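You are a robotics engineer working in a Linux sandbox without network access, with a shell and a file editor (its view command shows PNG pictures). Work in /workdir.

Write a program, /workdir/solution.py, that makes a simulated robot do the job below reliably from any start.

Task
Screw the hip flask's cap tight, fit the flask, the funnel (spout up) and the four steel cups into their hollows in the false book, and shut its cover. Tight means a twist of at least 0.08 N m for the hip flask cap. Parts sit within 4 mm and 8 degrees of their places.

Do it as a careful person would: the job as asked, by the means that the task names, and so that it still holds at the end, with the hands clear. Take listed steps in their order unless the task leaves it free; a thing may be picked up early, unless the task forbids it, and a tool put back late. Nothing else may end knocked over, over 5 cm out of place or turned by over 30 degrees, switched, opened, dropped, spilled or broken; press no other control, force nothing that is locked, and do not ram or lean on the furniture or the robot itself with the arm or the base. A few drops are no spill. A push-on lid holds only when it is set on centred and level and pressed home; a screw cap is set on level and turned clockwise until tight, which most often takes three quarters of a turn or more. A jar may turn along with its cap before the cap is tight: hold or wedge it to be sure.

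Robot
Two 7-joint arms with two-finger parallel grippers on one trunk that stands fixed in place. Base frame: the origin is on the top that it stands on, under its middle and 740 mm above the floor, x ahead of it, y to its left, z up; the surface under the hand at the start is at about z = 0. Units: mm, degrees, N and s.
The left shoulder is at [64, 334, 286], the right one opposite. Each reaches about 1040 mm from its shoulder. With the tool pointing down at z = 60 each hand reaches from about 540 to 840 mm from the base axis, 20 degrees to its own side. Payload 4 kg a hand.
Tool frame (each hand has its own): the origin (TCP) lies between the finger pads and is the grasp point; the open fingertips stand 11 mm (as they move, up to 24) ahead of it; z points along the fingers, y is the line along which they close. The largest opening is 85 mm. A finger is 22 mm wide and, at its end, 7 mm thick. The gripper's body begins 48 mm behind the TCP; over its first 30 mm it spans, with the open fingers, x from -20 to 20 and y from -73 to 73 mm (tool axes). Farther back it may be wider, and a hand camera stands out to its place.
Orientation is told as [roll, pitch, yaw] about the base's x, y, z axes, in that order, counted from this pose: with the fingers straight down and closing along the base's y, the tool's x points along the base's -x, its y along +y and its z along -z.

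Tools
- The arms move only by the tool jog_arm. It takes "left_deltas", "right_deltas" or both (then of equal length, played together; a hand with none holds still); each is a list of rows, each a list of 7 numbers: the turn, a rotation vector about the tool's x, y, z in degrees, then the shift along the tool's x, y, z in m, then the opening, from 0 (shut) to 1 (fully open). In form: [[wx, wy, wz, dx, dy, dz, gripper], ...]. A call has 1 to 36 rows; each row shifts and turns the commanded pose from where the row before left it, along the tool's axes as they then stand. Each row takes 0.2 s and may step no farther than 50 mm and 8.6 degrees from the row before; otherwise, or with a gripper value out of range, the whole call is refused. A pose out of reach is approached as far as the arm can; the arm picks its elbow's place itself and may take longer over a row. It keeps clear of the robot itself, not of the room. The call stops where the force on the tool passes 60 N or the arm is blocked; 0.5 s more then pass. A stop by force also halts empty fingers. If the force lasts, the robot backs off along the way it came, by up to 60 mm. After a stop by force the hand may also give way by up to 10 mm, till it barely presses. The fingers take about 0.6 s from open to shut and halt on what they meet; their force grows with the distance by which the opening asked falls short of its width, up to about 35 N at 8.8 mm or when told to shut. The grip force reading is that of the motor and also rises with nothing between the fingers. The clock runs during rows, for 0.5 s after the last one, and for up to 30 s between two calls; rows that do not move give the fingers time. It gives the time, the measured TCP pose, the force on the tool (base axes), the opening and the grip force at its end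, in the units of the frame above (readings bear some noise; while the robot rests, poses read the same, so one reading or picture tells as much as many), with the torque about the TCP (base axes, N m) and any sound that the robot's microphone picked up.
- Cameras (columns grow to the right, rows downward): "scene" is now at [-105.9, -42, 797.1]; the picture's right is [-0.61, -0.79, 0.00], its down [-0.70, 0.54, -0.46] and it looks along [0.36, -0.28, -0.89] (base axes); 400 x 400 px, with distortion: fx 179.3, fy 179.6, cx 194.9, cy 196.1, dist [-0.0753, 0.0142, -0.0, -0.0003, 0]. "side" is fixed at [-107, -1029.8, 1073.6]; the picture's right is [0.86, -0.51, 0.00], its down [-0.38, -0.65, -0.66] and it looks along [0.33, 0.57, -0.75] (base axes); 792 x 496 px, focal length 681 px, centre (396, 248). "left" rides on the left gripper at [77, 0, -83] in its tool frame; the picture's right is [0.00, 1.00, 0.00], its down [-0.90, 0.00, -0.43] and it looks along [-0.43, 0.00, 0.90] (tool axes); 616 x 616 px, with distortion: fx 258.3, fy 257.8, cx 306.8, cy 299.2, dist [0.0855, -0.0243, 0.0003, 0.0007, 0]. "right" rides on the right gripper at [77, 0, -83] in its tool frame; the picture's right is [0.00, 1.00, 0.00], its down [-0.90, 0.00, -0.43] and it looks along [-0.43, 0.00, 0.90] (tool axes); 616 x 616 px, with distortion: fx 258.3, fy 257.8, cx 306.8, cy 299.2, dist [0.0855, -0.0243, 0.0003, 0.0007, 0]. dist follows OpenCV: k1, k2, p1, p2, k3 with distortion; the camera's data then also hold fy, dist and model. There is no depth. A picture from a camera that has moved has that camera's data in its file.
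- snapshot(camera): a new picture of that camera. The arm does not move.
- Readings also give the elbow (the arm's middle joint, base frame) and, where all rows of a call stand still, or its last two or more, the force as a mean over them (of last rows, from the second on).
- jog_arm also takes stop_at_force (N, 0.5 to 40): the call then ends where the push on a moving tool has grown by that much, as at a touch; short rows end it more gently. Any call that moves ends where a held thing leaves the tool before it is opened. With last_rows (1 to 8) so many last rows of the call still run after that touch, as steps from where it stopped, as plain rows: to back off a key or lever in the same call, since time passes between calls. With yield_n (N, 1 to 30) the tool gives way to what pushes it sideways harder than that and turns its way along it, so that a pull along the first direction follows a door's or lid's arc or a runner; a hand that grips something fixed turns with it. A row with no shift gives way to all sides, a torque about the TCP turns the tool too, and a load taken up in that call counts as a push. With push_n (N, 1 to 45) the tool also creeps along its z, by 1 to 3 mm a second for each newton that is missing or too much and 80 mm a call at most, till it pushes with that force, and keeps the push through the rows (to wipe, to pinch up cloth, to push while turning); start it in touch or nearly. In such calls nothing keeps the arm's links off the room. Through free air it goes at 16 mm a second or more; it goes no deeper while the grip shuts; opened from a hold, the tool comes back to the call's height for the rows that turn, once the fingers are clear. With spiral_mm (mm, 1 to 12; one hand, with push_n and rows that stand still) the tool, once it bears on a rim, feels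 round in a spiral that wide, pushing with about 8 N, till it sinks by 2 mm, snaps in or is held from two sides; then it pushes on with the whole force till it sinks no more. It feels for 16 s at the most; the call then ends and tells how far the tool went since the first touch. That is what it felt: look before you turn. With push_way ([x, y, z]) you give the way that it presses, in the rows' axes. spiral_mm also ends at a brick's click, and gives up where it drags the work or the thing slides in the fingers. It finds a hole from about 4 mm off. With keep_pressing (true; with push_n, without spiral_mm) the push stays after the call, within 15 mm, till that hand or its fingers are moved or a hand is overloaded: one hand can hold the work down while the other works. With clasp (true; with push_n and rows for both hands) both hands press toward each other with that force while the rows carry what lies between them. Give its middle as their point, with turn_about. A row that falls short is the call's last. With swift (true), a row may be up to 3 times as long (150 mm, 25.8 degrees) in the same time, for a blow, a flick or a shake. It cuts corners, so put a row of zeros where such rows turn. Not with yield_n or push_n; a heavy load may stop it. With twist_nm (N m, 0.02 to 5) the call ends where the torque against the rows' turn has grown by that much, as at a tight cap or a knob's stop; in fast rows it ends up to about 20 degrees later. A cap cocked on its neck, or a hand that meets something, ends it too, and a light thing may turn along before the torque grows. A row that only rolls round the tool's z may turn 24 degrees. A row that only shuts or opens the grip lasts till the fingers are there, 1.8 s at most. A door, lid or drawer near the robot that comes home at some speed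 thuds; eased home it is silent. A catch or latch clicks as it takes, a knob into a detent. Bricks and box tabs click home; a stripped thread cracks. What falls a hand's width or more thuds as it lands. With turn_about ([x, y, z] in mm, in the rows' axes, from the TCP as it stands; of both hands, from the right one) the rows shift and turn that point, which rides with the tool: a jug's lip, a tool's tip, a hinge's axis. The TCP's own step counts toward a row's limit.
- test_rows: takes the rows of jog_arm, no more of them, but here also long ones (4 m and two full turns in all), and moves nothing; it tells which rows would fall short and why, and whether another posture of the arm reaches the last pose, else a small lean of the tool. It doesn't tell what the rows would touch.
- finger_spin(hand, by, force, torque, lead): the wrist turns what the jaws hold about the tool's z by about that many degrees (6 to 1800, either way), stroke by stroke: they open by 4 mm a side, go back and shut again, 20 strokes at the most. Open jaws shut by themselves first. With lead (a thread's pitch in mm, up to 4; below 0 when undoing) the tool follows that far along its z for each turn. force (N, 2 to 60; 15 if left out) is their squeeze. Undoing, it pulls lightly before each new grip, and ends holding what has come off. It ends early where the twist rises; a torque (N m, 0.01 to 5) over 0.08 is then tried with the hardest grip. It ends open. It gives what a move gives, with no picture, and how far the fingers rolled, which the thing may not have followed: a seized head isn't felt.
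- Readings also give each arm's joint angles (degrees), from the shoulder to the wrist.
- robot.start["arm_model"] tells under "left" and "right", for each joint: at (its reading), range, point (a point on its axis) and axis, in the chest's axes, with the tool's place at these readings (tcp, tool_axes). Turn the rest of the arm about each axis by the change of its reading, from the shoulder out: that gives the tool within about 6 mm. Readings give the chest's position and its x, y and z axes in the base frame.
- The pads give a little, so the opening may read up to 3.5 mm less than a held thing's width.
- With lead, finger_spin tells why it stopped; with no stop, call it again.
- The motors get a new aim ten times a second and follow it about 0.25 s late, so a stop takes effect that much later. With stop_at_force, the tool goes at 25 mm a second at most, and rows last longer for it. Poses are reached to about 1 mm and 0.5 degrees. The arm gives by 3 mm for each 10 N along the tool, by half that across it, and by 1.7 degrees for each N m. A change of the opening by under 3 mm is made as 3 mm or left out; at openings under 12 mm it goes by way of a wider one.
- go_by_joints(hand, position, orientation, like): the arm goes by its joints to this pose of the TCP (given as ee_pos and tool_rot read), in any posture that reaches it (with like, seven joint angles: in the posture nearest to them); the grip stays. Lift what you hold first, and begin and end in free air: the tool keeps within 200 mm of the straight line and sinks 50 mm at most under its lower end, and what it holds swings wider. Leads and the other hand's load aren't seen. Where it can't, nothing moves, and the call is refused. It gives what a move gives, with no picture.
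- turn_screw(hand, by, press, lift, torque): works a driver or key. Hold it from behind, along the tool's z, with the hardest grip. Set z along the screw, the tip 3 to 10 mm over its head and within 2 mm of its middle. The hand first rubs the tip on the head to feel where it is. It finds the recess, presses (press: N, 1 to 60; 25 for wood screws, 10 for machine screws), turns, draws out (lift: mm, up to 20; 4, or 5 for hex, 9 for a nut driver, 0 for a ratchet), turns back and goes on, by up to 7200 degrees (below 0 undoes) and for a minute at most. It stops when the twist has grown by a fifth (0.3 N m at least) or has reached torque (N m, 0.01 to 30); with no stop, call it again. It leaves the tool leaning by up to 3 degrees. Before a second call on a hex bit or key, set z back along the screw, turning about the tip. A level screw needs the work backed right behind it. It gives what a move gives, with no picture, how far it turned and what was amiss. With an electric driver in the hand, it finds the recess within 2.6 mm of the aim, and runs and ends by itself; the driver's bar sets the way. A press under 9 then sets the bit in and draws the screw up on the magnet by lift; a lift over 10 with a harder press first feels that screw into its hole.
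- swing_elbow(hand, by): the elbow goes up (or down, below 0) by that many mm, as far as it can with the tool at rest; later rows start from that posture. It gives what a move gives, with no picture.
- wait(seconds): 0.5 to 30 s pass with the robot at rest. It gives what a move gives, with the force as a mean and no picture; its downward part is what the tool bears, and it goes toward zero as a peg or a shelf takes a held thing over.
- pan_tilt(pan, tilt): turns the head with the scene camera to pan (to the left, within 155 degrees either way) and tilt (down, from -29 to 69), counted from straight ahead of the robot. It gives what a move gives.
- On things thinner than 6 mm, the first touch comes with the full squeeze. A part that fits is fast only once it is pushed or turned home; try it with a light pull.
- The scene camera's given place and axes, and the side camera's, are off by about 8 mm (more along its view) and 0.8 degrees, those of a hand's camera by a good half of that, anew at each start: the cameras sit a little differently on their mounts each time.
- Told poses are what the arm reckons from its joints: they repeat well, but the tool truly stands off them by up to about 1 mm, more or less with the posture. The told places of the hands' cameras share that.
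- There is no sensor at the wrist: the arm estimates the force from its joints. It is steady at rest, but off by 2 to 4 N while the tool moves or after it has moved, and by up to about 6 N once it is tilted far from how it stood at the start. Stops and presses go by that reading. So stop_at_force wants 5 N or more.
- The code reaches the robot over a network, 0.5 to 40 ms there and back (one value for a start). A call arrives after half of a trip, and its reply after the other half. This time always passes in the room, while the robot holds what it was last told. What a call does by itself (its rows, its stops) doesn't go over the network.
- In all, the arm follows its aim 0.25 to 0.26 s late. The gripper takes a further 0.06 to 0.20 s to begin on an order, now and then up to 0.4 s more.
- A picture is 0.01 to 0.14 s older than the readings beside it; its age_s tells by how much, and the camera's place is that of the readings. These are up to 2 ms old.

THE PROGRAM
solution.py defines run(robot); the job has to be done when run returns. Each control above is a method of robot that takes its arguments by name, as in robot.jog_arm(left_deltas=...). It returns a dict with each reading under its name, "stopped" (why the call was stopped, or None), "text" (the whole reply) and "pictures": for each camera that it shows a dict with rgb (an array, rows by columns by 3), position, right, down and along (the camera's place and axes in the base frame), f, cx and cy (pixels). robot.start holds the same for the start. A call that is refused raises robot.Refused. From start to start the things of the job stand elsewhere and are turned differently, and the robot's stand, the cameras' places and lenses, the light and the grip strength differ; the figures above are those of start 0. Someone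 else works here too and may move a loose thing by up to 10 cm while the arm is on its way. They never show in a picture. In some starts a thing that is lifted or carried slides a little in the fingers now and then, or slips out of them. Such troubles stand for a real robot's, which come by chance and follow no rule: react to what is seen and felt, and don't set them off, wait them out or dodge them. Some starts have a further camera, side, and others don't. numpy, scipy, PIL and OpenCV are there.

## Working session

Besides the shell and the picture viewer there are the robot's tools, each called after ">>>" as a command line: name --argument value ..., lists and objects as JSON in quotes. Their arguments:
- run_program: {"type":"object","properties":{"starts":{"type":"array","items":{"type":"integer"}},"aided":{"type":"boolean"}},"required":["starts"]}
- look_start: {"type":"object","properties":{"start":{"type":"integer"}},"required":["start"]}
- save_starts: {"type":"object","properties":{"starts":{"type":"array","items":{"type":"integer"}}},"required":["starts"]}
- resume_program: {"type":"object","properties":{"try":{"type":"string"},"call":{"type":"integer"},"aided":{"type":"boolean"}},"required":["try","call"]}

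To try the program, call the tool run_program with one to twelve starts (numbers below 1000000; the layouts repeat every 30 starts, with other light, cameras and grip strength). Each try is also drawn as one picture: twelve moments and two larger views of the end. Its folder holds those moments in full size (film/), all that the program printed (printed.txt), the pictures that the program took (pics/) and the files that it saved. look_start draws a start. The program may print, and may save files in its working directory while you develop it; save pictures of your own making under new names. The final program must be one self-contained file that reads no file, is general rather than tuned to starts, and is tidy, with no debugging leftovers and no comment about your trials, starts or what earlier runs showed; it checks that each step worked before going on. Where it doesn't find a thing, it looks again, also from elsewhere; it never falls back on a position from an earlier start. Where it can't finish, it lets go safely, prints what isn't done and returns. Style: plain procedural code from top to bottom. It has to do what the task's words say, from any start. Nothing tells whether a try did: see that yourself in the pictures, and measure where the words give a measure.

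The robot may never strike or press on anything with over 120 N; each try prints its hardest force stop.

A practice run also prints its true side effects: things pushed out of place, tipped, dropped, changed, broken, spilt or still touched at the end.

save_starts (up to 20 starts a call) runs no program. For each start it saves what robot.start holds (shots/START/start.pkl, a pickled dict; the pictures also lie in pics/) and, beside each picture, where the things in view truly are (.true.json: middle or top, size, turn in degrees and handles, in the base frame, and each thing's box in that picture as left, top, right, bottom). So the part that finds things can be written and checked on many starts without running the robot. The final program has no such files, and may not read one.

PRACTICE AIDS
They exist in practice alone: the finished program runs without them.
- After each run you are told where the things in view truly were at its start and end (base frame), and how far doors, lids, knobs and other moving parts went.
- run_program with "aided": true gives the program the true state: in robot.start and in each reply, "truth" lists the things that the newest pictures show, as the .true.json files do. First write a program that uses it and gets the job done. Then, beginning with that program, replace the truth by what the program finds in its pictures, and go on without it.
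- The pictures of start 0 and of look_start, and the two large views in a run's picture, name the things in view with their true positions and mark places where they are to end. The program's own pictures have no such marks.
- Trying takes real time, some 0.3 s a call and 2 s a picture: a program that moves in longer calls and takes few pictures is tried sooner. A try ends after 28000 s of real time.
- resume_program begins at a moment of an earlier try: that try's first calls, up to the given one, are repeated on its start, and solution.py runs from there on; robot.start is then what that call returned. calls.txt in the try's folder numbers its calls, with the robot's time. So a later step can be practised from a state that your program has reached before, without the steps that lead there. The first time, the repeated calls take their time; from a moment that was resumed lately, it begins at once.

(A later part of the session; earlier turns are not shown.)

```bash
cd /workdir && cat src/55_fallen.py src/60_look.py
```

```text
# ---------------------------------------------------------------- finding things in the book

def hollows(kind):
    """The poses in the book's frame in which things of a kind are to lie."""
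    poses = {"cup": [shift(x, y, HOLLOW_FLOOR) for x, y in CUP_HOLLOWS], "funnel": [shift(*FUNNEL_HOLLOW, HOLLOW_FLOOR)],
             "capped flask": [shift(*FLASK_HOLLOW, HOLLOW_FLOOR) @ turn("z", 180) @ resting("flask", 90)]}
    return poses.get(kind, [])


def empty_hollows(kind):
    filled = [thing.hollow[:3, 3] for thing in W.things if thing.hollow is not None]
    return [hollow for hollow in hollows(kind) if all(length(hollow[:3, 3] - place) > 20 for place in filled)]


def sits_in_hollow(thing, views, least):
    """Whether the pictures show the thing well seated in its hollow."""
    seat = W.book @ thing.hollow
    axes = frame(apply(seat, MIDDLE[thing.kind] * UP))
    spread = (1.1, 1.1, 1.7, 3.9, 3.9, 1.5 * ("flask" in thing.kind))
    pose, score = refine(thing.kind, seat, views, screens_near(axes[:3, 3], views, [thing]), axes, spread, 0.006)
    off = length(apply(pose, MIDDLE[thing.kind] * UP) - axes[:3, 3])
    return score > least and off < 3.2 and angle_between(pose[:3, 2], seat[:3, 2]) < 6


def relief():
    """The height of the book with its cover and contents, for each mm of its frame, counted from RELIEF_CORNER."""
    x, y = np.mgrid[RELIEF_CORNER[0]:180, RELIEF_CORNER[1]:-RELIEF_CORNER[1]]
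    sunk = (np.abs(x - FLASK_HOLLOW[0]) < np.where(y < 6, 30, 12)) & (np.abs(y + 31) < 60)
    for (a, b), radius in [(FUNNEL_HOLLOW, 20.4)] + [(hollow, 16.2) for hollow in CUP_HOLLOWS]:
        sunk |= np.hypot(x - a, y - b) < radius
    on_cover = (x < HINGE[0]) & (x > HINGE[0] + COVER_WIDTH * np.cos(np.radians(W.cover))) & (np.abs(y) < 122) & (W.cover > 120)
    height = np.select([sunk, (np.abs(x) < 78) & (np.abs(y) < 111), (np.abs(x + 2) < 89) & (np.abs(y) < 119), on_cover],
                       [HOLLOW_FLOOR, INSERT_TOP, WALL_TOP, HINGE[2] + 2.5 + (x - HINGE[0]) * np.tan(np.radians(W.cover))])
    for thing in W.things:
        points = apply(inverse(W.book) @ thing.pose, skin_points(thing.kind, 1.0)) - (*RELIEF_CORNER, 0)
        points = points[np.all((points[:, :2] > 0) & (points[:, :2] < height.shape), 1) & (thing.grip is None)]
        np.maximum.at(height, tuple(points[:, :2].astype(int).T), points[:, 2])
    return height.astype(np.float32)


def attitudes(kind):
    """The ways in which a thing may lie on uneven ground, with its middle at the origin."""
    if "flask" in kind:
        yaw, lean, roll = combinations(np.arange(0, 180, 10), (0, 54, 66, 78, 90, 102, 114, 126), (-28, -14, 0, 14, 28))
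    else:
        yaw, lean, roll = np.array([(yaw, lean, 0) for lean in np.linspace(0, 180, 14) for yaw
                                    in np.linspace(0, 360, 1 + int(24 * np.sin(np.radians(lean))), endpoint=False)]).T
    return turn("z", yaw) @ turn("x", lean) @ turn("z", roll) @ shift(z=-MIDDLE[kind])


def fit_fallen(kind, views, span):
    """The thing that best fits the pictures when it lies anyhow on the book, within a span of the book's x, and its score."""
    height, skin, rough = relief(), skin_points(kind, 7 if "flask" in kind else 4), []
    bodies = {id(view): view.screens for view in views}
    for xs, ys in product(np.array_split(np.arange(*span, 3), 2), np.array_split(np.arange(-111, 112, 3), 2)):
        x, y = combinations(xs, ys)
        for attitude in attitudes(kind):
            points = apply(attitude, skin)
            i, j = (0.94 * points[:, :2] - RELIEF_CORNER).round().astype(int).T
            z = np.max(height[x[:, None] + i, y[:, None] + j] - points[:, 2].astype(np.float32), 1)
            places = apply(W.book, np.c_[x, y, z])
            pose = frame(np.median(places, 0) + 15 * UP, (W.book @ attitude)[:3, :3]) @ shift(z=-MIDDLE[kind])
            shifts = frame(places - apply(pose, MIDDLE[kind] * UP))
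            scores = agreement(edges_in_sight(kind, pose, views, bodies), shifts, "unexplained")
            rough.append((scores.max(), shifts[np.argmax(scores)] @ pose))
    spread = (1.1, 1.1, 1.1, 3.9, 3.9, 3.9 * ("flask" in kind))
    fits = [refine(kind, pose, views, bodies, pose @ shift(z=MIDDLE[kind]), spread, 0.002)
            for _, pose in sorted(rough, key=lambda fit: -fit[0])[:16]]
    pose, score = max(fits, key=lambda fit: fit[1])
    thing = new_thing(kind, pose, views)
    set_right_way_round(thing, views)
    return thing, score


def blank_known_edges(view):
    """Give a view an edge field without the edges of the book and of the things that are known."""
    keep = np.ones(view.blind.shape, np.float32)
    edges = [(W.book, points, np.cross(UP, brighter)) for points, brighter in [book_edges(apply(inverse(W.book), eye(view)))]]
    edges += [(thing.pose, *outline(thing.kind, apply(inverse(thing.pose), eye(view)))) for thing in W.things]
    for pose, points, along in edges:
        ends = project(view, apply(pose, points[:, None] + [[-4], [4]] * along[:, None]))
        cv2.polylines(keep, ends.clip(-999, 9999).round().astype(np.int32), False, 0, 3)
    view.fields["unexplained"] = cv2.GaussianBlur(edge_field(view, 0) * keep[..., None], (0, 0), 1.6)


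def find_on_book(views, span):
    """Add the missing things that the views show in their hollows or lying on the book."""
    for kind in missing():
        seated = [new_thing(kind, W.book @ hollow, hollow=hollow) for hollow in empty_hollows(kind)]
        found = [thing for thing in seated if span[0] > HINGE[0] and sits_in_hollow(thing, views, 0.45)]
        if not found:
            for view in views:
                blank_known_edges(view)
            thing, score = fit_fallen(kind, views, span)
            found = [thing] * bool(score > 0.4)
        W.things += found[:1]


# ---------------------------------------------------------------- looking about

def go_to_best(hand, joints, costs, what):
    """Travel to the cheapest of the postures to which there is a way."""
    for patient, index in product((False, True), np.argsort(costs)[:min(np.isfinite(costs).sum(), 12)]):
        if try_travel(hand, joints[index], patient):
            return index
    raise Trouble(f"the {hand} hand cannot get {what}")


def posture_costs(hand, poses, berth=20.0):
    """The joints for poses in free air and the cost of going there, which is infinite where the arm cannot be."""
    joints, costs = solve(hand, poses), np.full(len(poses), np.inf)
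    able = in_range(joints)
    if able.any():
        load = None if W.held[hand] is None else load_spheres(W.held[hand])
        room = clearance(hand, joints[able], W.reading[hand + "_width"], obstacles(hand), load)
        costs[able] = np.where(room > berth, effort(joints_now(hand), joints[able]) + strain(joints[able]), np.inf)
    return joints, costs


def hovering(hand, radii, heights, yaws):
    """Poses all round an arm's foot, with the tool pointing down."""
    heading, radius, height, yaw = combinations(np.arange(-150, 151, 15), radii, heights, yaws)
    return shift(*W.shoulder[hand][:2]) @ turn("z", heading) @ shift(radius, 0, height) @ hand_down(yaw)


def is_parked(hand):
    return W.parked[hand] is W.aim[hand]


def park(hand):
    """Draw an arm in and turn it away from the work."""
    if is_parked(hand):
        return
    poses = hovering(hand, (185, 310), (340,), (-90, 0, 90))
    joints, costs = posture_costs(hand, poses)
    places = np.hstack([apply(poses, [(0, 0, 0), CAMERA_PLACE]), elbow_frame(hand, joints)[:, None, :3, 3]])[..., :2]
    away = np.min([length(places - place) for place in (W.book[:2, 3], W.shoulder[OTHER[hand]][:2] / 2)], 0).clip(0, 450)
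    go_to_best(hand, joints, costs - away[:, :2].min(1) / 25 - away[:, 2] / 50, "out of the way")
    W.parked[hand] = W.aim[hand]


def measure_book(view):
    """The book's pose by one picture, with the number and share of the edge points that agree. It is sought ever farther off."""
    fit = fit_book([view], W.book, (5, 3, 2))
    if fit[2] < 0.7:
        fit = max(fit, fit_book([view], W.book), key=lambda fit: fit[1])
    if fit[2] < 0.4:
        fit = max(fit, fit_book([view], spot_book(view)[1]), key=lambda fit: fit[1])
    return fit


def look(hand):
    """Take a picture with a hand's camera, and make sure by it that the book is where it was."""
    view = snapshot(hand)
    if hand in W.calibrated and W.cover > 80 and match_book_edges(view, W.book, 2)[3] > 110:
        book, count, share = measure_book(view)
        moved = length(step_between(W.book, book))
        if share > 0.5 and moved < 1.5:
            W.book_views += [view] * (count > 140 and len(W.book_views) < 14)
        elif share > 0.5 and (count > 100 or moved > 3):
            W.book, W.book_views = book, []
            for thing in W.things:
                thing.pose = thing.pose if thing.hollow is None else book @ thing.hollow
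            if moved > 10:
                raise Trouble("the book has been moved")
    return view


def look_at(hand, point, distance, unlike=(), apart=28.0, face=UP):
    """Take a picture of a point on a face, from another direction and with the hand turned otherwise than in the views unlike."""
    yaw, tilt, aside, scale = combinations(np.arange(0, 360, 20), (-40, -20, 0, 20, 40), (-0.45, 0, 0.45), (1, 1.3, 1.7))
    rays = unit(np.stack([np.full_like(aside, -0.43), aside, np.full_like(aside, 0.9)], -1))
    poses = frame(point) @ hand_down(yaw, tilt) @ frame(-CAMERA_PLACE - (distance * scale)[:, None] * rays)
    joints, costs = posture_costs(hand, poses)
    eyes = apply(poses, CAMERA_PLACE)
    costs += 4 * scale + np.abs(aside) + np.abs(tilt) / 25 + np.maximum(angle_between(eyes - point, UP) - 45, 0) / 6
    costs += 60 * np.maximum(0.4 - unit(eyes - point) @ face, 0)
    for around in apply(pointing(point, face, (0.6, 0.8, 0.1)), [(0, 0, 0), (16, 0, 0), (-16, 0, 0), (0, 16, 0), (0, -16, 0)]):
        costs += 4 * hidden(eyes, around, [body for body in obstacles(hand) if body.name != "unseen"])
    for view in unlike:
        costs += np.maximum(apart - angle_between(eyes - point, eye(view) - point), 0) / 3
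        costs += np.maximum(2.5 * apart - angle_between(poses[:, :3, 1], view.tool[:3, 1]), 0) / 12
        costs += np.maximum(distance / 2 - length(poses[:, :3, 3] - view.tool[:3, 3]), 0) / 15
    go_to_best(hand, joints, costs, "a view")
    return look(hand)


def find_book(views, least=0.55):
    """Find the book afresh in whichever picture shows it best. Tells whether one did."""
    (match, book), view = max(((spot_book(view), view) for view in views), key=lambda found: found[0][0])
    if match > least:
        W.book = fit_book([view], book)[0] if view.name in OTHER else book
    return match > least


def calibrate(hand):
    """Measure the book's pose and the camera's seat on the hand together, from pictures with the hand turned."""
    for _ in range(3):
        views = []
        for _ in range(3):
            views.append(look_at(hand, apply(W.book, (0, 0, 25)), 270, views))
        for depth in (0, 20, -20):
            W.mount[hand] = shift(z=depth)
            if find_book(views):
                W.book = fit_book(views, W.book, calibrate=hand)[0]
                if min(fit_book([view], W.book, (2,))[2] for view in views) > 0.65:
                    W.book_views += views
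                    W.calibrated.add(hand)
                    return refit_camera(hand)
        W.mount[hand] = np.eye(4)
        find_book([views[-1], snapshot("scene")])
    raise Trouble(f"the {hand} camera's pictures of the book do not agree")


def refit_camera(hand):
    if sum(view.name == hand for view in W.book_views) >= 3:
        W.book = fit_book(W.book_views, W.book, (6, 4, 3, 2, 2), hand)[0]


def use(hand):
    """Make a hand the one at work."""
    if W.held[OTHER[hand]] is None:
        park(OTHER[hand])
    if hand not in W.calibrated:
        calibrate(hand)


def nearest_hand():
    return min(OTHER, key=lambda hand: length(W.shoulder[hand] - W.book[:3, 3]))


def change_cost(hand):
    """About how many seconds it takes to make a hand the one at work."""
    return 8.0 * (not is_parked(OTHER[hand])) + 8.0 * (hand not in W.calibrated)


def covered(pose, cells, bodies):
    """Which cells of the table a hand's camera sees well from each of the tool poses."""
    eyes = apply(pose, [CAMERA_PLACE])
    x, y, z = np.moveaxis(apply(inverse(pose @ frame(CAMERA_PLACE) @ turn("y", -25.5)), cells), -1, 0)
    good = (np.abs(y) < 1.0 * z) & (x < 0.95 * z) & (x > -0.08 * z) & (length(cells - eyes) < 520)
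    return good & (angle_between(eyes - cells, UP) < 52) & ~hidden(eyes, cells, bodies)


def survey(hand, cells, views, least_gain):
    """Add pictures to the views till the cells of the table have been seen from two places, as far as it pays."""
    poses = hovering(hand, (240, 380, 520, 640), (230,), np.arange(0, 360, 45))
    sees = covered(poses, cells, book_solids() + stand_solids() + arm_solids(OTHER[hand]))
    for _ in range(10):
        wanted = np.maximum(2 - sum((covered(view.tool, cells, view.screens) for view in views), np.zeros(len(cells))), 0)
        gain = sees @ wanted
        for view in views:
            gain[(length(apply(poses, CAMERA_PLACE) - eye(view)) < 100) & (view.cover == W.cover)] = 0
        joints, costs = posture_costs(hand, poses)
        costs = np.where(gain >= least_gain, (costs + 3) / np.maximum(gain, 1), np.inf)
        if np.isinf(costs).all():
            return
        go_to_best(hand, joints, costs, "a view of the table")
        views.append(look(hand))


def close_views(hand, place, count, distance=170):
    views = []
    for _ in range(count):
        views.append(look_at(hand, place, distance, views, apart=45))
    return views


def find_things(hand, views, dismissed, least):
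    """Add the missing things that the views show. What is doubtful or not upright is first looked at from close by."""
    places, doubtful = odd_places(views)[:30], []
    every = [(kind, lean) for kind in sorted(set(W.parts)) for lean in LEANS[kind]]
    for choices in ([(kind, 0) for kind in ("cup", "funnel", "cap")], [(kind, lean) for kind, lean in every if "flask" in kind],
                    [(kind, lean) for kind, lean in every if "flask" not in kind and lean]):
        for place in places:
            if not explained(place) and any(kind in missing() for kind, _ in choices):
                thing, score = identify(place, views, choices)
                if score > least - 0.05 and thing.kind in missing():
                    plain = thing.kind != "cap" and (thing.pose[2, 2] > 0.9 or "flask" in thing.kind)
                    if plain and score > 0.55 and len(thing.views) > 1:
                        W.things.append(thing)
                    else:
                        doubtful.append((score, thing))
    for score, thing in sorted(doubtful, key=lambda found: -found[0]):
        place = middle_of(thing)
        if thing.kind in missing() and not explained(place * (1, 1, 0), 4) and all(length(place - other) > 20 for other in dismissed):
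            dismissed.append(place)
            thing, score = identify(place * (1, 1, 0), close_views(hand, place, 1 if score > 0.6 else 2) + views, every)
            if score > least and thing.kind in missing():
                W.things.append(thing)
                if thing.kind == "cap":
                    ends = [unit(side * thing.pose[:3, 2] - 0.35 * UP) for side in (1, -1) if abs(thing.pose[2, 2]) < 0.5]
                    set_right_way_round(thing, thing.views + [look_at(hand, middle_of(thing), 170, face=end) for end in ends])


def search_book(hand):
    """Look for missing things in the book and on its open cover."""
    for span, height in (((-78, 85), 25), ((-240, -90), 95))[:1 + (W.cover > 120)]:
        if missing():
            find_on_book(close_views(hand, apply(W.book, (np.mean(span), 0, height)), 3, 220), span)


def find_missing(*kinds):
    """Search, if a thing of these kinds is missing or any has been lost: where it was seen last, all over, under the cover."""
    if not (set(kinds) & set(missing()) or W.clutter or W.last_seen):
        return
    hand, cells = nearest_hand(), table_cells()
    x, y, _ = apply(inverse(W.book), cells).T
    under_cover = cells[(x < -100) & (x > -260) & (np.abs(y) < 130)]
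    nearby = cells[np.min([length((cells - place)[:, :2]) for place in W.last_seen] + [np.full(len(cells), np.inf)], 0) < 150]
    over_book = any(distance_to(block(W.book, (-250, 90), (-122, 122), (0, 999)), place) < 40 for place in W.last_seen)
    tallest = 115 if any("flask" in kind for kind in missing()) else 40
    W.clutter = [block(W.table, W.table_x, W.table_y, (0, tallest), name="unseen")]
    use(hand)
    views, dismissed = [view for view in W.book_views if not W.things], []
    for area, least_gain in ((nearby, 8), (cells, 60), (cells, 5), (under_cover, 3)):
        if missing() and len(area):
            if area is under_cover and W.cover > 100:
                swing_cover(COVER_UPRIGHT)
                use(hand)
                dismissed = []
            survey(hand, area, views, least_gain)
            refit_camera(hand)
            find_things(hand, views, dismissed, 0.4 if area is under_cover else 0.45)
            if area is under_cover or area is nearby and over_book:
                search_book(hand)
    W.clutter, W.last_seen = [], []


def table_cells(pitch=30, z=12.0):
    return grid_points(W.table, np.add(W.table_x, (20, -10)), np.add(W.table_y, (20, -10)), pitch, z).reshape(-1, 3)


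def find_workplace():
    """Find the book and the table, turning the head if need be."""
    views = [make_view(name, W.robot.start["pictures"][name]) for name in ("scene", "left", "right")]
    pan, tilt = W.reading["head pan, tilt"]
    for further in (45, -45, 90, -90, None):
        if find_book(views):
            return find_table(views)
        if further is None:
            raise Trouble("the book is not to be seen")
        W.reading = W.robot.pan_tilt(pan=float(np.clip(pan + further, -150, 150)), tilt=tilt)
        views.append(snapshot("scene"))
```

```bash
cd /workdir && cat src/85_pack.py src/90_run.py
```

```text
# ---------------------------------------------------------------- packing

def pack(kind):
    """Fill all the hollows for a kind of thing."""
    while empty_hollows(kind):
        find_missing(kind)
        if empty_hollows(kind):
            carry(the(kind), np.array(empty_hollows(kind)), packing=True)


def inspect_book():
    """Look into the book from three sides, to see that all that is packed sits in its hollow."""
    hand = nearest_hand()
    use(hand)
    views = close_views(hand, apply(W.book, (0, 0, 25)), 3, 220)
    for thing in W.things:
        if not sits_in_hollow(thing, views, 0.35):
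            lose(thing, "does not sit in its hollow")


# ---------------------------------------------------------------- the job

def begin(robot):
    W.robot, W.reading = robot, robot.start
    W.shoulder = {"left": np.array([60, 330, 285.8]), "right": np.array([60, -330, 285.8])}
    W.head = np.array([-150.0, -20.0, 800.0])
    W.aim = {hand: tool_pose(hand) for hand in OTHER}
    W.opening = {hand: FULL_OPENING for hand in OTHER}
    W.mount = {hand: np.eye(4) for hand in OTHER}
    W.held, W.grip, W.parked = (dict.fromkeys(OTHER) for _ in range(3))
    W.parts, W.things, W.walls, W.clutter = list(PARTS), [], [], []
    W.book_views, W.shunned, W.calibrated = [], [], set()
    W.book, W.cover, W.last_seen = None, COVER_OPEN, []
    W.table, W.cover_known, W.tight, W.shut, W.dice = None, True, False, False, np.random.default_rng(0)


def undone():
    """What is still to be done."""
    loose = missing() + [thing.kind for thing in W.things if thing.hollow is None]
    return (["the cap is not tight"] * (not W.tight) + [f"a {kind} is not in its hollow" for kind in loose if kind != "cap"]
            + ["the cover is not shut"] * (not W.shut))


def do_job():
    """Do what is still to be done, in the order of the task."""
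    if W.table is None:
        find_workplace()
    if not W.cover_known:
        check_cover(nearest_hand())
    if "cap" in W.parts:
        start_cap()
    if not W.tight:
        tighten_cap()
    for kind in ("capped flask", "funnel", "cup"):
        pack(kind)
    if W.cover > 80:
        inspect_book()
    shut_cover()


def back_off():
    """After trouble, bring the hands out into free air: an empty one back along its fingers, a laden one upward."""
    for hand in sorted(OTHER, key=lambda hand: W.held[hand] is not None):
        width = W.reading[hand + "_width"]
        if W.held[hand] is not None:
            jog(hand, [shift(z=np.clip(110 - W.aim[hand][2, 3], 0, LIFT)) @ W.aim[hand]], 12)
        elif W.aim[hand][2, 3] < 70 or clearance(hand, joints_now(hand)[None], width, obstacles(hand))[0] < 12:
            let_go(hand, width + 8)


def retire(hand):
    """Let go safely and take the hand away."""
    back_off()
    try:
        empty_hands()
    except Trouble:
        if W.held[hand] is not None and inland(W.aim[hand][:3, 3]) > 40:
            jog(hand, [shift(z=-W.aim[hand][2, 3]) @ W.aim[hand]], 4, stop_at_force=6)
            let_go(hand, W.grip[hand].width + 9)
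    park(hand)


def run(robot):
    begin(robot)
    troubles, least_undone = [], len(undone())
    while undone() and len(troubles) < 16 and max(map(troubles.count, troubles), default=0) < 6:
        try:
            if troubles:
                back_off()
                if troubles.count(troubles[-1]) % 2 == 0:
                    empty_hands()
            do_job()
        except (Trouble, robot.Refused) as trouble:
            print(f"At {W.reading['time']:.0f} s: {trouble}.")
            troubles = troubles * (len(undone()) >= least_undone) + [str(trouble)]
            least_undone = min(least_undone, len(undone()))
    for hand in sorted(OTHER, key=lambda hand: W.held[hand] is not None) if W.table is not None else ():
        try:
            retire(hand)
        except (Trouble, robot.Refused) as trouble:
            print(f"At the end: {trouble}.")
    print("Not done: " + "; ".join(undone()) + "." if undone() else "The job is done.")
```

```bash
cd /workdir && cat src/70_carry.py
```

```text
# ---------------------------------------------------------------- planning grips

BACK_OFF, LIFT = 70.0, 55.0


def new_grip(tip, tilt, width, yaw=0, cost=0.0, packs=False, then=np.eye(4)):
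    """A grip with the middle of the fingertips at tip (along the heading yaw, and up) in the thing's frame.

    packs tells whether the thing can be set into its hollow with it.
    """
    pose = turn("z", yaw) @ shift(tip[0], 0, tip[1]) @ hand_down(0, tilt) @ shift(z=-fingertip(width)) @ then
    return Record(pose=pose, tilt=tilt, width=width, cost=cost, packs=packs)


def past(height, depth, tilt):
    """Where the fingertips are when they reach depth beyond a height on the thing's axis."""
    return -depth * np.sin(np.radians(tilt)), height - depth * np.cos(np.radians(tilt))


def grips_for(kind):
    """The grips from above, more or less tilted, and those from the side by which a thing is turned over."""
    tilts = {tilt: (tilt / 18) ** 2 for tilt in (0, 15, -15, 30, -30, 45, -45)}
    if kind == "cup":
        return ([new_grip(past(36, 11, tilt), tilt, 37, 0, cost, True) for tilt, cost in {**tilts, 60: 12}.items()]
                + [new_grip(past(34, 5, tilt), tilt, 37, 0, 14) for tilt in (60, 85, -85, 105)]
                + [new_grip(past(20, 6, tilt), tilt, 33, 0, 9) for tilt in (120, 135, -135, 180)]
                + [new_grip(past(18.5, 5, 90), 90, 37, 0, 35, then=turn("z", side)) for side in (90, -90)]
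                + [new_grip((0, 27), 0, 6, 0, 35, then=shift(y=side)) for side in (15.4, -15.4)])
    if kind == "funnel":
        return ([new_grip(past(31, 5.5 * np.cos(np.radians(tilt)), tilt), tilt, 8.6, 0, 2 * cost, True) for tilt, cost in tilts.items()]
                + [new_grip((-8.5, 11.7), 60, 38, 0, 30)] + [new_grip(past(4, 8, tilt), tilt, 38, 0, 9) for tilt in (110, -110)])
    if kind == "cap":
        sines = {tilt: np.sin(np.radians(tilt)) for tilt in tilts}
        return ([new_grip((-7 * sines[tilt], 2.4 + 11 * abs(sines[tilt])), tilt, 18.5, 0, cost, tilt == 0) for tilt, cost in tilts.items()]
                + [new_grip((side * x, z), side * tilt, 18.5, 0, cost) for side in (1, -1)
                   for x, z, tilt, cost in ((0, 10, 45, 18), (-2.2, 11.7, 60, 9), (-6.5, 7.5, 90, 4), (-2.2, 3.3, 120, 9))]
                + [new_grip((0, 12.6), 180, 18.5, 0, 9)]
                + [new_grip((-6.5, 7.5), 90, 15, 0, 25, then=turn("z", side)) for side in (90, -90)])
    return ([new_grip((0, CAP_SEAT + 2.4), 0, 18.5, 0, 6)] * (kind != "flask")
            + [new_grip(past(80, 10, tilt), tilt, 58, 90, cost / 2) for tilt, cost in {**tilts, 60: 12}.items()]
            + [new_grip(past(82, 8, tilt), tilt, 20, 0, cost / 2) for tilt, cost in tilts.items() if kind == "flask"]
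            + [new_grip(past(47, max(5 - abs(lean) / 6, 2), side * (90 - lean)), side * (90 - lean), 58, 90, (lean / 12) ** 2, abs(lean) <= 20)
               for lean in (0, 6, -6, 12, -12, 20, -20, 30, -30) for side in (1, -1)])


def spun(kind, poses):
    """The poses, each with all the turns about the thing's axis that leave it looking the same."""
    return np.asarray(poses)[..., None, :, :] @ turn("z", np.arange(0, 360, 180 if "flask" in kind else 15))


def grip_costs(hand, kind, poses, grip, bodies, slack, least_room=0.5):
    """What it costs to take up or set down a thing in each of the poses with a grip, and the joints at each.

    The fingers come and go along the tool's axis, opened wider by slack; the thing goes straight up or down.
    """
    tools = (poses @ grip.pose).reshape(-1, 4, 4)
    costs, joints = np.full(len(tools), np.inf), np.zeros((len(tools), 6))
    slant = abs(grip.pose[2, 1]) + (0.6 if "flask" in kind else 0.135)
    level = np.flatnonzero((np.abs(tools[:, 2, 1]) < slant) & (tools[:, 2, 2] < -0.05))
    if len(level):
        path = [shift(z=z) @ tools[level] for z in (LIFT, 20)] + [tools[level] @ shift(z=-z) for z in (0, 15, 35, BACK_OFF)]
        run, able = follow(hand, np.stack(path, 1))
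        level, run = level[able], run[able]
    if len(level):
        load = load_spheres(Record(kind=kind, grip=grip.pose))
        empty = clearance(hand, run[:, 2:].reshape(-1, 6), grip.width + slack, bodies).reshape(-1, 4)
        loaded = clearance(hand, run[:, :2].reshape(-1, 6), grip.width, bodies, load).reshape(-1, 2)
        room = np.minimum(empty.min(1), loaded.min(1))
        costs[level] = np.where(room > least_room, 2 * strain(run).max(1) + 12 / np.maximum(room, 0.5), np.inf)
        joints[level] = run[:, 2]
    for shunned_hand, pose in W.shunned:
        alike = (length(tools[:, :3, 3] - pose[:3, 3]) < 25) & (np.abs(tools[:, :3, :3] - pose[:3, :3]).max((1, 2)) < 0.35)
        costs += 15 * alike * (shunned_hand == hand)
    return costs.reshape(poses.shape[:-2]), joints.reshape(poses.shape[:-2] + (6,))


def grip_obstacles(hand, thing=None):
    """What will be in a hand's way, but for one thing, once the other arm is parked."""
    other = OTHER[hand]
    arm = arm_solids(other) if is_parked(other) else [rod(W.shoulder[other], W.shoulder[other] + UPPER_ARM * UP, 62, "arm")]
    return obstacles(hand, [thing], other_arm=False) + arm


def free_spots(thing, room):
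    """Places on the table with room round them, out of the cover's reach and away from the edges."""
    spots = table_cells(50, 0)
    spots = spots[inland(spots) > 110]
    bodies = stand_solids()[:2] + [block(W.book, (-250, 90), (-122, 122), (0, 140))]
    bodies += [body for other in W.things if other is not thing for body in thing_solids(other)]
    free = np.min([distance_to(body, spots + 15 * UP) for body in bodies], 0) > room
    return spots[free & (np.min([length((spots - foot)[:, :2]) for foot in W.shoulder.values()], 0) > 280)]


def held_grip(hand):
    return Record(**{**vars(W.grip[hand]), "pose": W.held[hand].grip})


def ways_to_take(thing):
    """For each hand and grip with which the thing can be had, the best way, as (cost, hand, grip, pose, joints)."""
    for hand in OTHER:
        if W.held[hand] is thing:
            return [(0.0, hand, held_grip(hand), thing.pose, joints_now(hand))]
    ways, poses = [], spun(thing.kind, thing.pose)
    for hand in [hand for hand in OTHER if W.held[hand] is None]:
        bodies = grip_obstacles(hand, thing)
        for grip in grips_for(thing.kind):
            costs, joints = grip_costs(hand, thing.kind, poses, grip, bodies, 14)
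            costs = costs + effort(joints_now(hand), joints) / 2 + grip.cost + change_cost(hand)
            best = np.argmin(costs)
            if np.isfinite(costs[best]):
                ways.append((costs[best], hand, grip, poses[best], joints[best]))
    return ways


def best_move(thing, ways, targets, extra=0.0, final=False):
    """The cheapest way to bring the thing to one of the target poses, each of which may bear an extra cost."""
    best, targets = Record(cost=np.inf), spun(thing.kind, targets)
    for cost, hand, grip, pose, first in sorted(ways, key=lambda way: way[0]):
        if cost + np.min(extra) < best.cost:
            costs, joints = grip_costs(hand, thing.kind, targets, grip, grip_obstacles(hand, thing), 4)
            costs = cost + costs + effort(first, joints) / 2 + np.reshape(extra, (-1, 1))
            index = np.unravel_index(np.argmin(costs), costs.shape)
            if costs[index] < best.cost:
                best = Record(cost=costs[index], hand=hand, grip=grip, start=pose, target=targets[index], cover=W.cover, final=final)
    return best


def relay_poses(thing, hands):
    """Poses in which the thing could be put aside on the table, within good reach of one of the hands."""
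    spots = free_spots(thing, 95 if "flask" in thing.kind else 70)
    reach = np.min([np.abs(length((spots - W.shoulder[hand])[:, :2]) - 450) for hand in hands], 0)
    way = length(spots - thing.pose[:3, 3]) + length(spots - W.book[:3, 3]) / 2 + reach
    rests = [turn("z", yaw) @ resting(thing.kind, lean) for lean in LEANS[thing.kind]
             if lean == 0 or "flask" in thing.kind or lean < angle_between(thing.pose[:3, 2], UP) + 60
             for yaw in (range(0, 360, 30) if lean % 180 or "flask" in thing.kind else (0,))]
    return (frame(spots[np.argsort(way)[:40:2]])[:, None] @ np.array(rests)).reshape(-1, 4, 4)


def handling_costs(hand, thing, poses, grip, slack=14):
    """What it costs to take up or set down the thing with a grip in each of the poses, from whichever side is best."""
    return grip_costs(hand, thing.kind, spun(thing.kind, poses), grip, grip_obstacles(hand, thing), slack)[0].min(1)


def plan_relay(thing, ways, onward, further=0):
    """A move to where the thing can be had with one of the onward (cost, hand, grip), after up to further more such moves."""
    if not ways or not onward:
        return Record(cost=np.inf)
    hands = sorted({way[1] for way in onward + ways * further})
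    poses = np.vstack([relay_poses(thing, [hand]) for hand in hands]) if further else relay_poses(thing, hands)
    costs = np.min([cost + handling_costs(hand, thing, poses, grip) for cost, hand, grip in onward], 0)
    moves = [handling_costs(hand, thing, poses, grip) + grip.cost / 2 for hand in hands for grip in grips_for(thing.kind) if further]
    for _ in range(further):
        costs = np.min([costs] + [at_poses + np.min(at_poses + costs) + 60 for at_poses in moves], 0)
    return best_move(thing, ways, poses, costs + 25)


def cover_choices():
    """While planning, suppose the cover as it is and then swung the other way. Yields what each costs."""
    now = W.cover
    try:
        yield 0
        W.cover = other_cover_angle()
        yield 18
    finally:
        W.cover = now


def plan_carry(thing, targets, packing):
    """The next move toward one of the targets: straight there, or to where the thing can be gripped anew."""
    plans, ways, onward = [], {}, []
    for toll in cover_choices():
        ways[toll] = [(cost + toll, *rest) for cost, *rest in ways_to_take(thing) if thing.grip is None or not toll]
        plans.append(best_move(thing, [way for way in ways[toll] if way[2].packs or not packing], targets, final=True))
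    if min(plan.cost for plan in plans) > 30:
        for toll in cover_choices():
            onward += [(handling_costs(hand, thing, targets, grip, 4).min() + grip.cost + toll + 8 * (hand not in W.calibrated), hand, grip)
                       for hand in OTHER for grip in grips_for(thing.kind) if grip.packs or not packing]
        onward = sorted((way for way in onward if np.isfinite(way[0])), key=lambda way: way[0])
        plans += [plan_relay(thing, ways[toll], onward[:10]) for toll in cover_choices()]
    if np.isinf(min(plan.cost for plan in plans)):
        plans += [plan_relay(thing, ways[toll], onward, 2) for toll in cover_choices()]
    return min(plans, key=lambda plan: plan.cost)


# ---------------------------------------------------------------- taking up and setting down

def lose(thing, why):
    """Note that a thing is not where it was taken to be, so that it is searched for."""
    for hand in OTHER:
        if W.held[hand] is thing:
            W.held[hand] = None
    W.things = [other for other in W.things if other is not thing]
    W.last_seen.append(middle_of(thing))
    raise Trouble(f"the {thing.kind} {why}")


def check_resting(hand, thing):
    """Look whether a thing still rests where it did, and measure its pose anew."""
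    view, axes = look(hand), frame(middle_of(thing))
    views = thing.views[:2] + [view]
    bodies = screens_near(axes[:3, 3], views, [thing])
    turning = 0 if "flask" not in thing.kind and abs(thing.pose[2, 2]) > 0.99 else 2
    if hand not in W.calibrated or not edges_in_sight(thing.kind, thing.pose, [view], bodies):
        return
    pose, score = refine(thing.kind, thing.pose, [view], bodies, axes, (2.5, 2.5, 0, 0, 0, turning), 0.004)
    if score < 0.33:
        lose(thing, "is not where it was")
    if length(step_between(thing.pose, pose)) > 2.5:
        views = [view]
    thing.pose = refine(thing.kind, pose, views, bodies, axes, (0.5, 0.5, 0, 0, 0, turning / 2))[0]
    thing.views = views[::-1]
    if set_right_way_round(thing, [view], 0.25):
        raise Trouble(f"the {thing.kind} lies the other way round")


def check_held(hand):
    """Look how the held thing now sits in the fingers. Gives the picture.

    A small thing that has slid is not fitted anywhere before it has been set down and gripped anew.
    """
    thing, view = W.held[hand], look(hand)
    if hand not in W.calibrated:
        return view
    pose, score = fit_held(thing, view)
    if score > 0.3:
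        thing.pose, thing.grip = pose, inverse(pose) @ view.tool
    slide = step_between(thing.first_grip @ shift(z=16), thing.grip @ shift(z=16))
    slid = score < 0.37 or length(slide[:3]) > 2.5 or length(slide[3:]) > 7
    if slid and W.grip[hand].packs and "flask" not in thing.kind and thing.slides < 3:
        W.grip[hand].packs, thing.slides = False, thing.slides + 1
    return view


def note_grip(hand, thing, grip, tool):
    """Note that a hand holds a thing; tool is the tool's pose in the thing's frame."""
    W.held[hand], W.grip[hand] = thing, Record(**vars(grip))
    thing.grip, thing.first_grip, thing.views, thing.hollow = tool, tool, [], None


def settle(hand, pose):
    """Go to a pose nearby as exactly as the joints allow."""
    move(hand, [pose], 6, rest=1)
    for _ in range(2):
        if length(step_between(pose, tool_pose(hand))[:3]) > 0.5:
            correct(hand)
            move(hand, [pose], 6, rest=1)


def take(hand, thing, grip, pose):
    """Grip a thing that rests in the given one of its like poses, and lift it."""
    use(hand)
    thing.pose = pose
    set_opening(hand, grip.width + 14)
    W.shunned.append((hand, pose @ grip.pose))
    travel(hand, follow(hand, pose @ grip.pose @ shift(z=[0, -BACK_OFF]))[0][1])
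    check_resting(hand, thing)
    tool = thing.pose @ grip.pose
    if not robot_accepts(hand, [tool @ shift(z=-35), tool, shift(z=20) @ tool]):
        raise Trouble(f"the {hand} arm cannot reach the {thing.kind} that way")
    move(hand, [tool @ shift(z=-BACK_OFF + 10), tool @ shift(z=-32)], 14)
    correct(hand)
    move(hand, [tool @ shift(z=-28), tool], 5, stop_at_force=12)
    if length(step_between(tool, tool_pose(hand))[:3]) > 0.8:
        settle(hand, tool)
    set_opening(hand, grip.width - 10)
    if abs(W.reading[hand + "_width"] - grip.width) > 4.5:
        let_go(hand, grip.width + 14)
        lose(thing, "did not come to lie between the fingers")
    W.shunned.pop()
    seat = inverse(tool_pose(hand)) @ thing.pose
    note_grip(hand, thing, grip, grip.pose @ shift(*(inverse(grip.pose)[:3, 3] - seat[:3, 3]) * (1, 0, 1)))
    move(hand, shift(z=[3, 10, LIFT]) @ W.aim[hand], 16, rest=1)
    check_held(hand)


def let_go(hand, opening):
    thing, W.held[hand] = W.held[hand], None
    if thing is not None:
        thing.grip = None
    set_opening(hand, opening)
    move(hand, [W.aim[hand] @ shift(z=-20)], 7)
    move(hand, [W.aim[hand] @ shift(z=20 - BACK_OFF)], 20, rest=1)


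def line_up(hand, target, in_book):
    """Hold the thing just over a target, looking again as long as it is found to have slid. Gives the last picture."""
    thing, view, before = W.held[hand], check_held(hand), None
    for _ in range(4):
        cost = grip_costs(hand, thing.kind, target[None], held_grip(hand), grip_obstacles(hand, thing), 2, -2.0)[0][0]
        if np.isinf(cost) or in_book and not W.grip[hand].packs:
            raise Trouble(f"the {thing.kind} has slid in the fingers")
        if before is not None and length(step_between(before, thing.grip)) < 6:
            break
        before = thing.grip
        jog(hand, [shift(z=18) @ target @ thing.grip], 5, rest=1, stop_at_force=10)
        view = check_held(hand)
    return view


def lower(hand, tool, overshoot):
    """Go straight down to a pose, but stop at a light touch. Tells whether the tool got there."""
    jog(hand, [shift(z=-overshoot) @ tool], 3, stop_at_force=6)
    return tool_pose(hand)[2, 3] < tool[2, 3] + 2 + overshoot


def feel_for_table(hand, target):
    """Lower the held thing till it bears on the table. An early touch counts if it comes twice alike. Tells whether it bears."""
    line_up(hand, target, False)
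    before = np.inf
    for _ in range(4):
        if lower(hand, target @ W.held[hand].grip, 4) or abs(W.aim[hand][2, 3] - before) < 1.5:
            return True
        before = W.aim[hand][2, 3]
        move(hand, [shift(z=6) @ W.aim[hand]], 4)
    return False


def feel_into_hollow(hand, hollow):
    """Lower the held thing into a hollow, trying a little to all sides where it meets the rim. Tells whether it went in."""
    thing = W.held[hand]
    for offsets in ([(0, 0), (1.3, 0), (-1.3, 0)], [(0, 0), (0, 1.3), (0, -1.3)], [(2.4, 0), (-2.4, 0), *product((1.5, -1.5), repeat=2)]):
        book, count, _ = fit_book([line_up(hand, W.book @ hollow, True)], W.book, (4, 3, 2))
        tool = (book if count > 40 else W.book) @ hollow @ thing.grip
        for x, y in offsets:
            moved = frame(x * np.cross(UP, tool[:3, 1]) + y * tool[:3, 1]) @ tool
            settle(hand, shift(z=14.5) @ moved)
            if lower(hand, moved, 2):
                return True
            move(hand, [shift(z=4) @ W.aim[hand]], 4)
    return False


def set_down(hand, target, hollow):
    """Bring the held thing over a target on the table or else over a hollow, lower it till it bears, and let go."""
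    thing, in_book = W.held[hand], hollow is not None
    if in_book and not W.grip[hand].packs:
        raise Trouble(f"the {thing.kind} has slid in the fingers")
    tool = (W.book @ hollow if in_book else target) @ thing.grip
    W.shunned.append((hand, tool))
    travel(hand, follow(hand, shift(z=[0, LIFT]) @ tool)[0][1])
    if not (feel_into_hollow(hand, hollow) if in_book else feel_for_table(hand, target)):
        W.grip[hand].packs = False
        raise Trouble(f"the {thing.kind} does not go down into its place")
    W.shunned.pop()
    thing.pose, thing.hollow = W.book @ hollow if in_book else target, hollow
    let_go(hand, W.grip[hand].width + (5 if in_book else 9))
    if not in_book:
        check_resting(hand, thing)


def make_move(thing, plan, packing=False):
    """Carry out a planned move, or else the step that has to come before it. Tells whether the move itself was made."""
    if np.isinf(plan.cost):
        make_room(thing)
    elif abs(plan.cover - W.cover) > 20:
        swing_cover(plan.cover)
    elif W.held[OTHER[plan.hand]] is None and not is_parked(OTHER[plan.hand]):
        park(OTHER[plan.hand])
    else:
        hollow = inverse(W.book) @ plan.target if packing and plan.final else None
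        if W.held[plan.hand] is not thing:
            take(plan.hand, thing, plan.grip, plan.start)
        set_down(plan.hand, plan.target, hollow)
        return True
    return False


def put_aside(thing):
    """Bring a thing to any free place on the table. Tells whether there was a way."""
    for _ in range(3):
        ways = ways_to_take(thing)
        plan = best_move(thing, ways, relay_poses(thing, [way[1] for way in ways] or OTHER))
        if np.isinf(plan.cost) or make_move(thing, plan):
            return np.isfinite(plan.cost)
    return False


def make_room(thing):
    """For want of a way to move a thing, put it down if it is held, or else put a near neighbour of it aside."""
    loose = [other for other in W.things if other.hollow is None and (other is not thing or thing.grip is not None)]
    for other in sorted(loose, key=lambda other: length(middle_of(other) - middle_of(thing))):
        if length(middle_of(other) - middle_of(thing)) < 110 and put_aside(other):
            return
    raise Trouble(f"there is no way to move the {thing.kind}")


def empty_hands(but=None):
    for thing in list(W.held.values()):
        if thing is not None and thing is not but and not put_aside(thing):
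            raise Trouble(f"there is nowhere to put the {thing.kind}")


def carry(thing, targets, packing=False):
    """Bring a thing to one of the targets, which for packing are poses in the book's frame."""
    empty_hands(but=thing)
    for _ in range(10):
        plan = plan_carry(thing, W.book @ targets if packing else targets, packing)
        if make_move(thing, plan, packing) and plan.final:
            return
    raise Trouble(f"the {thing.kind} does not get any nearer to its place")
```

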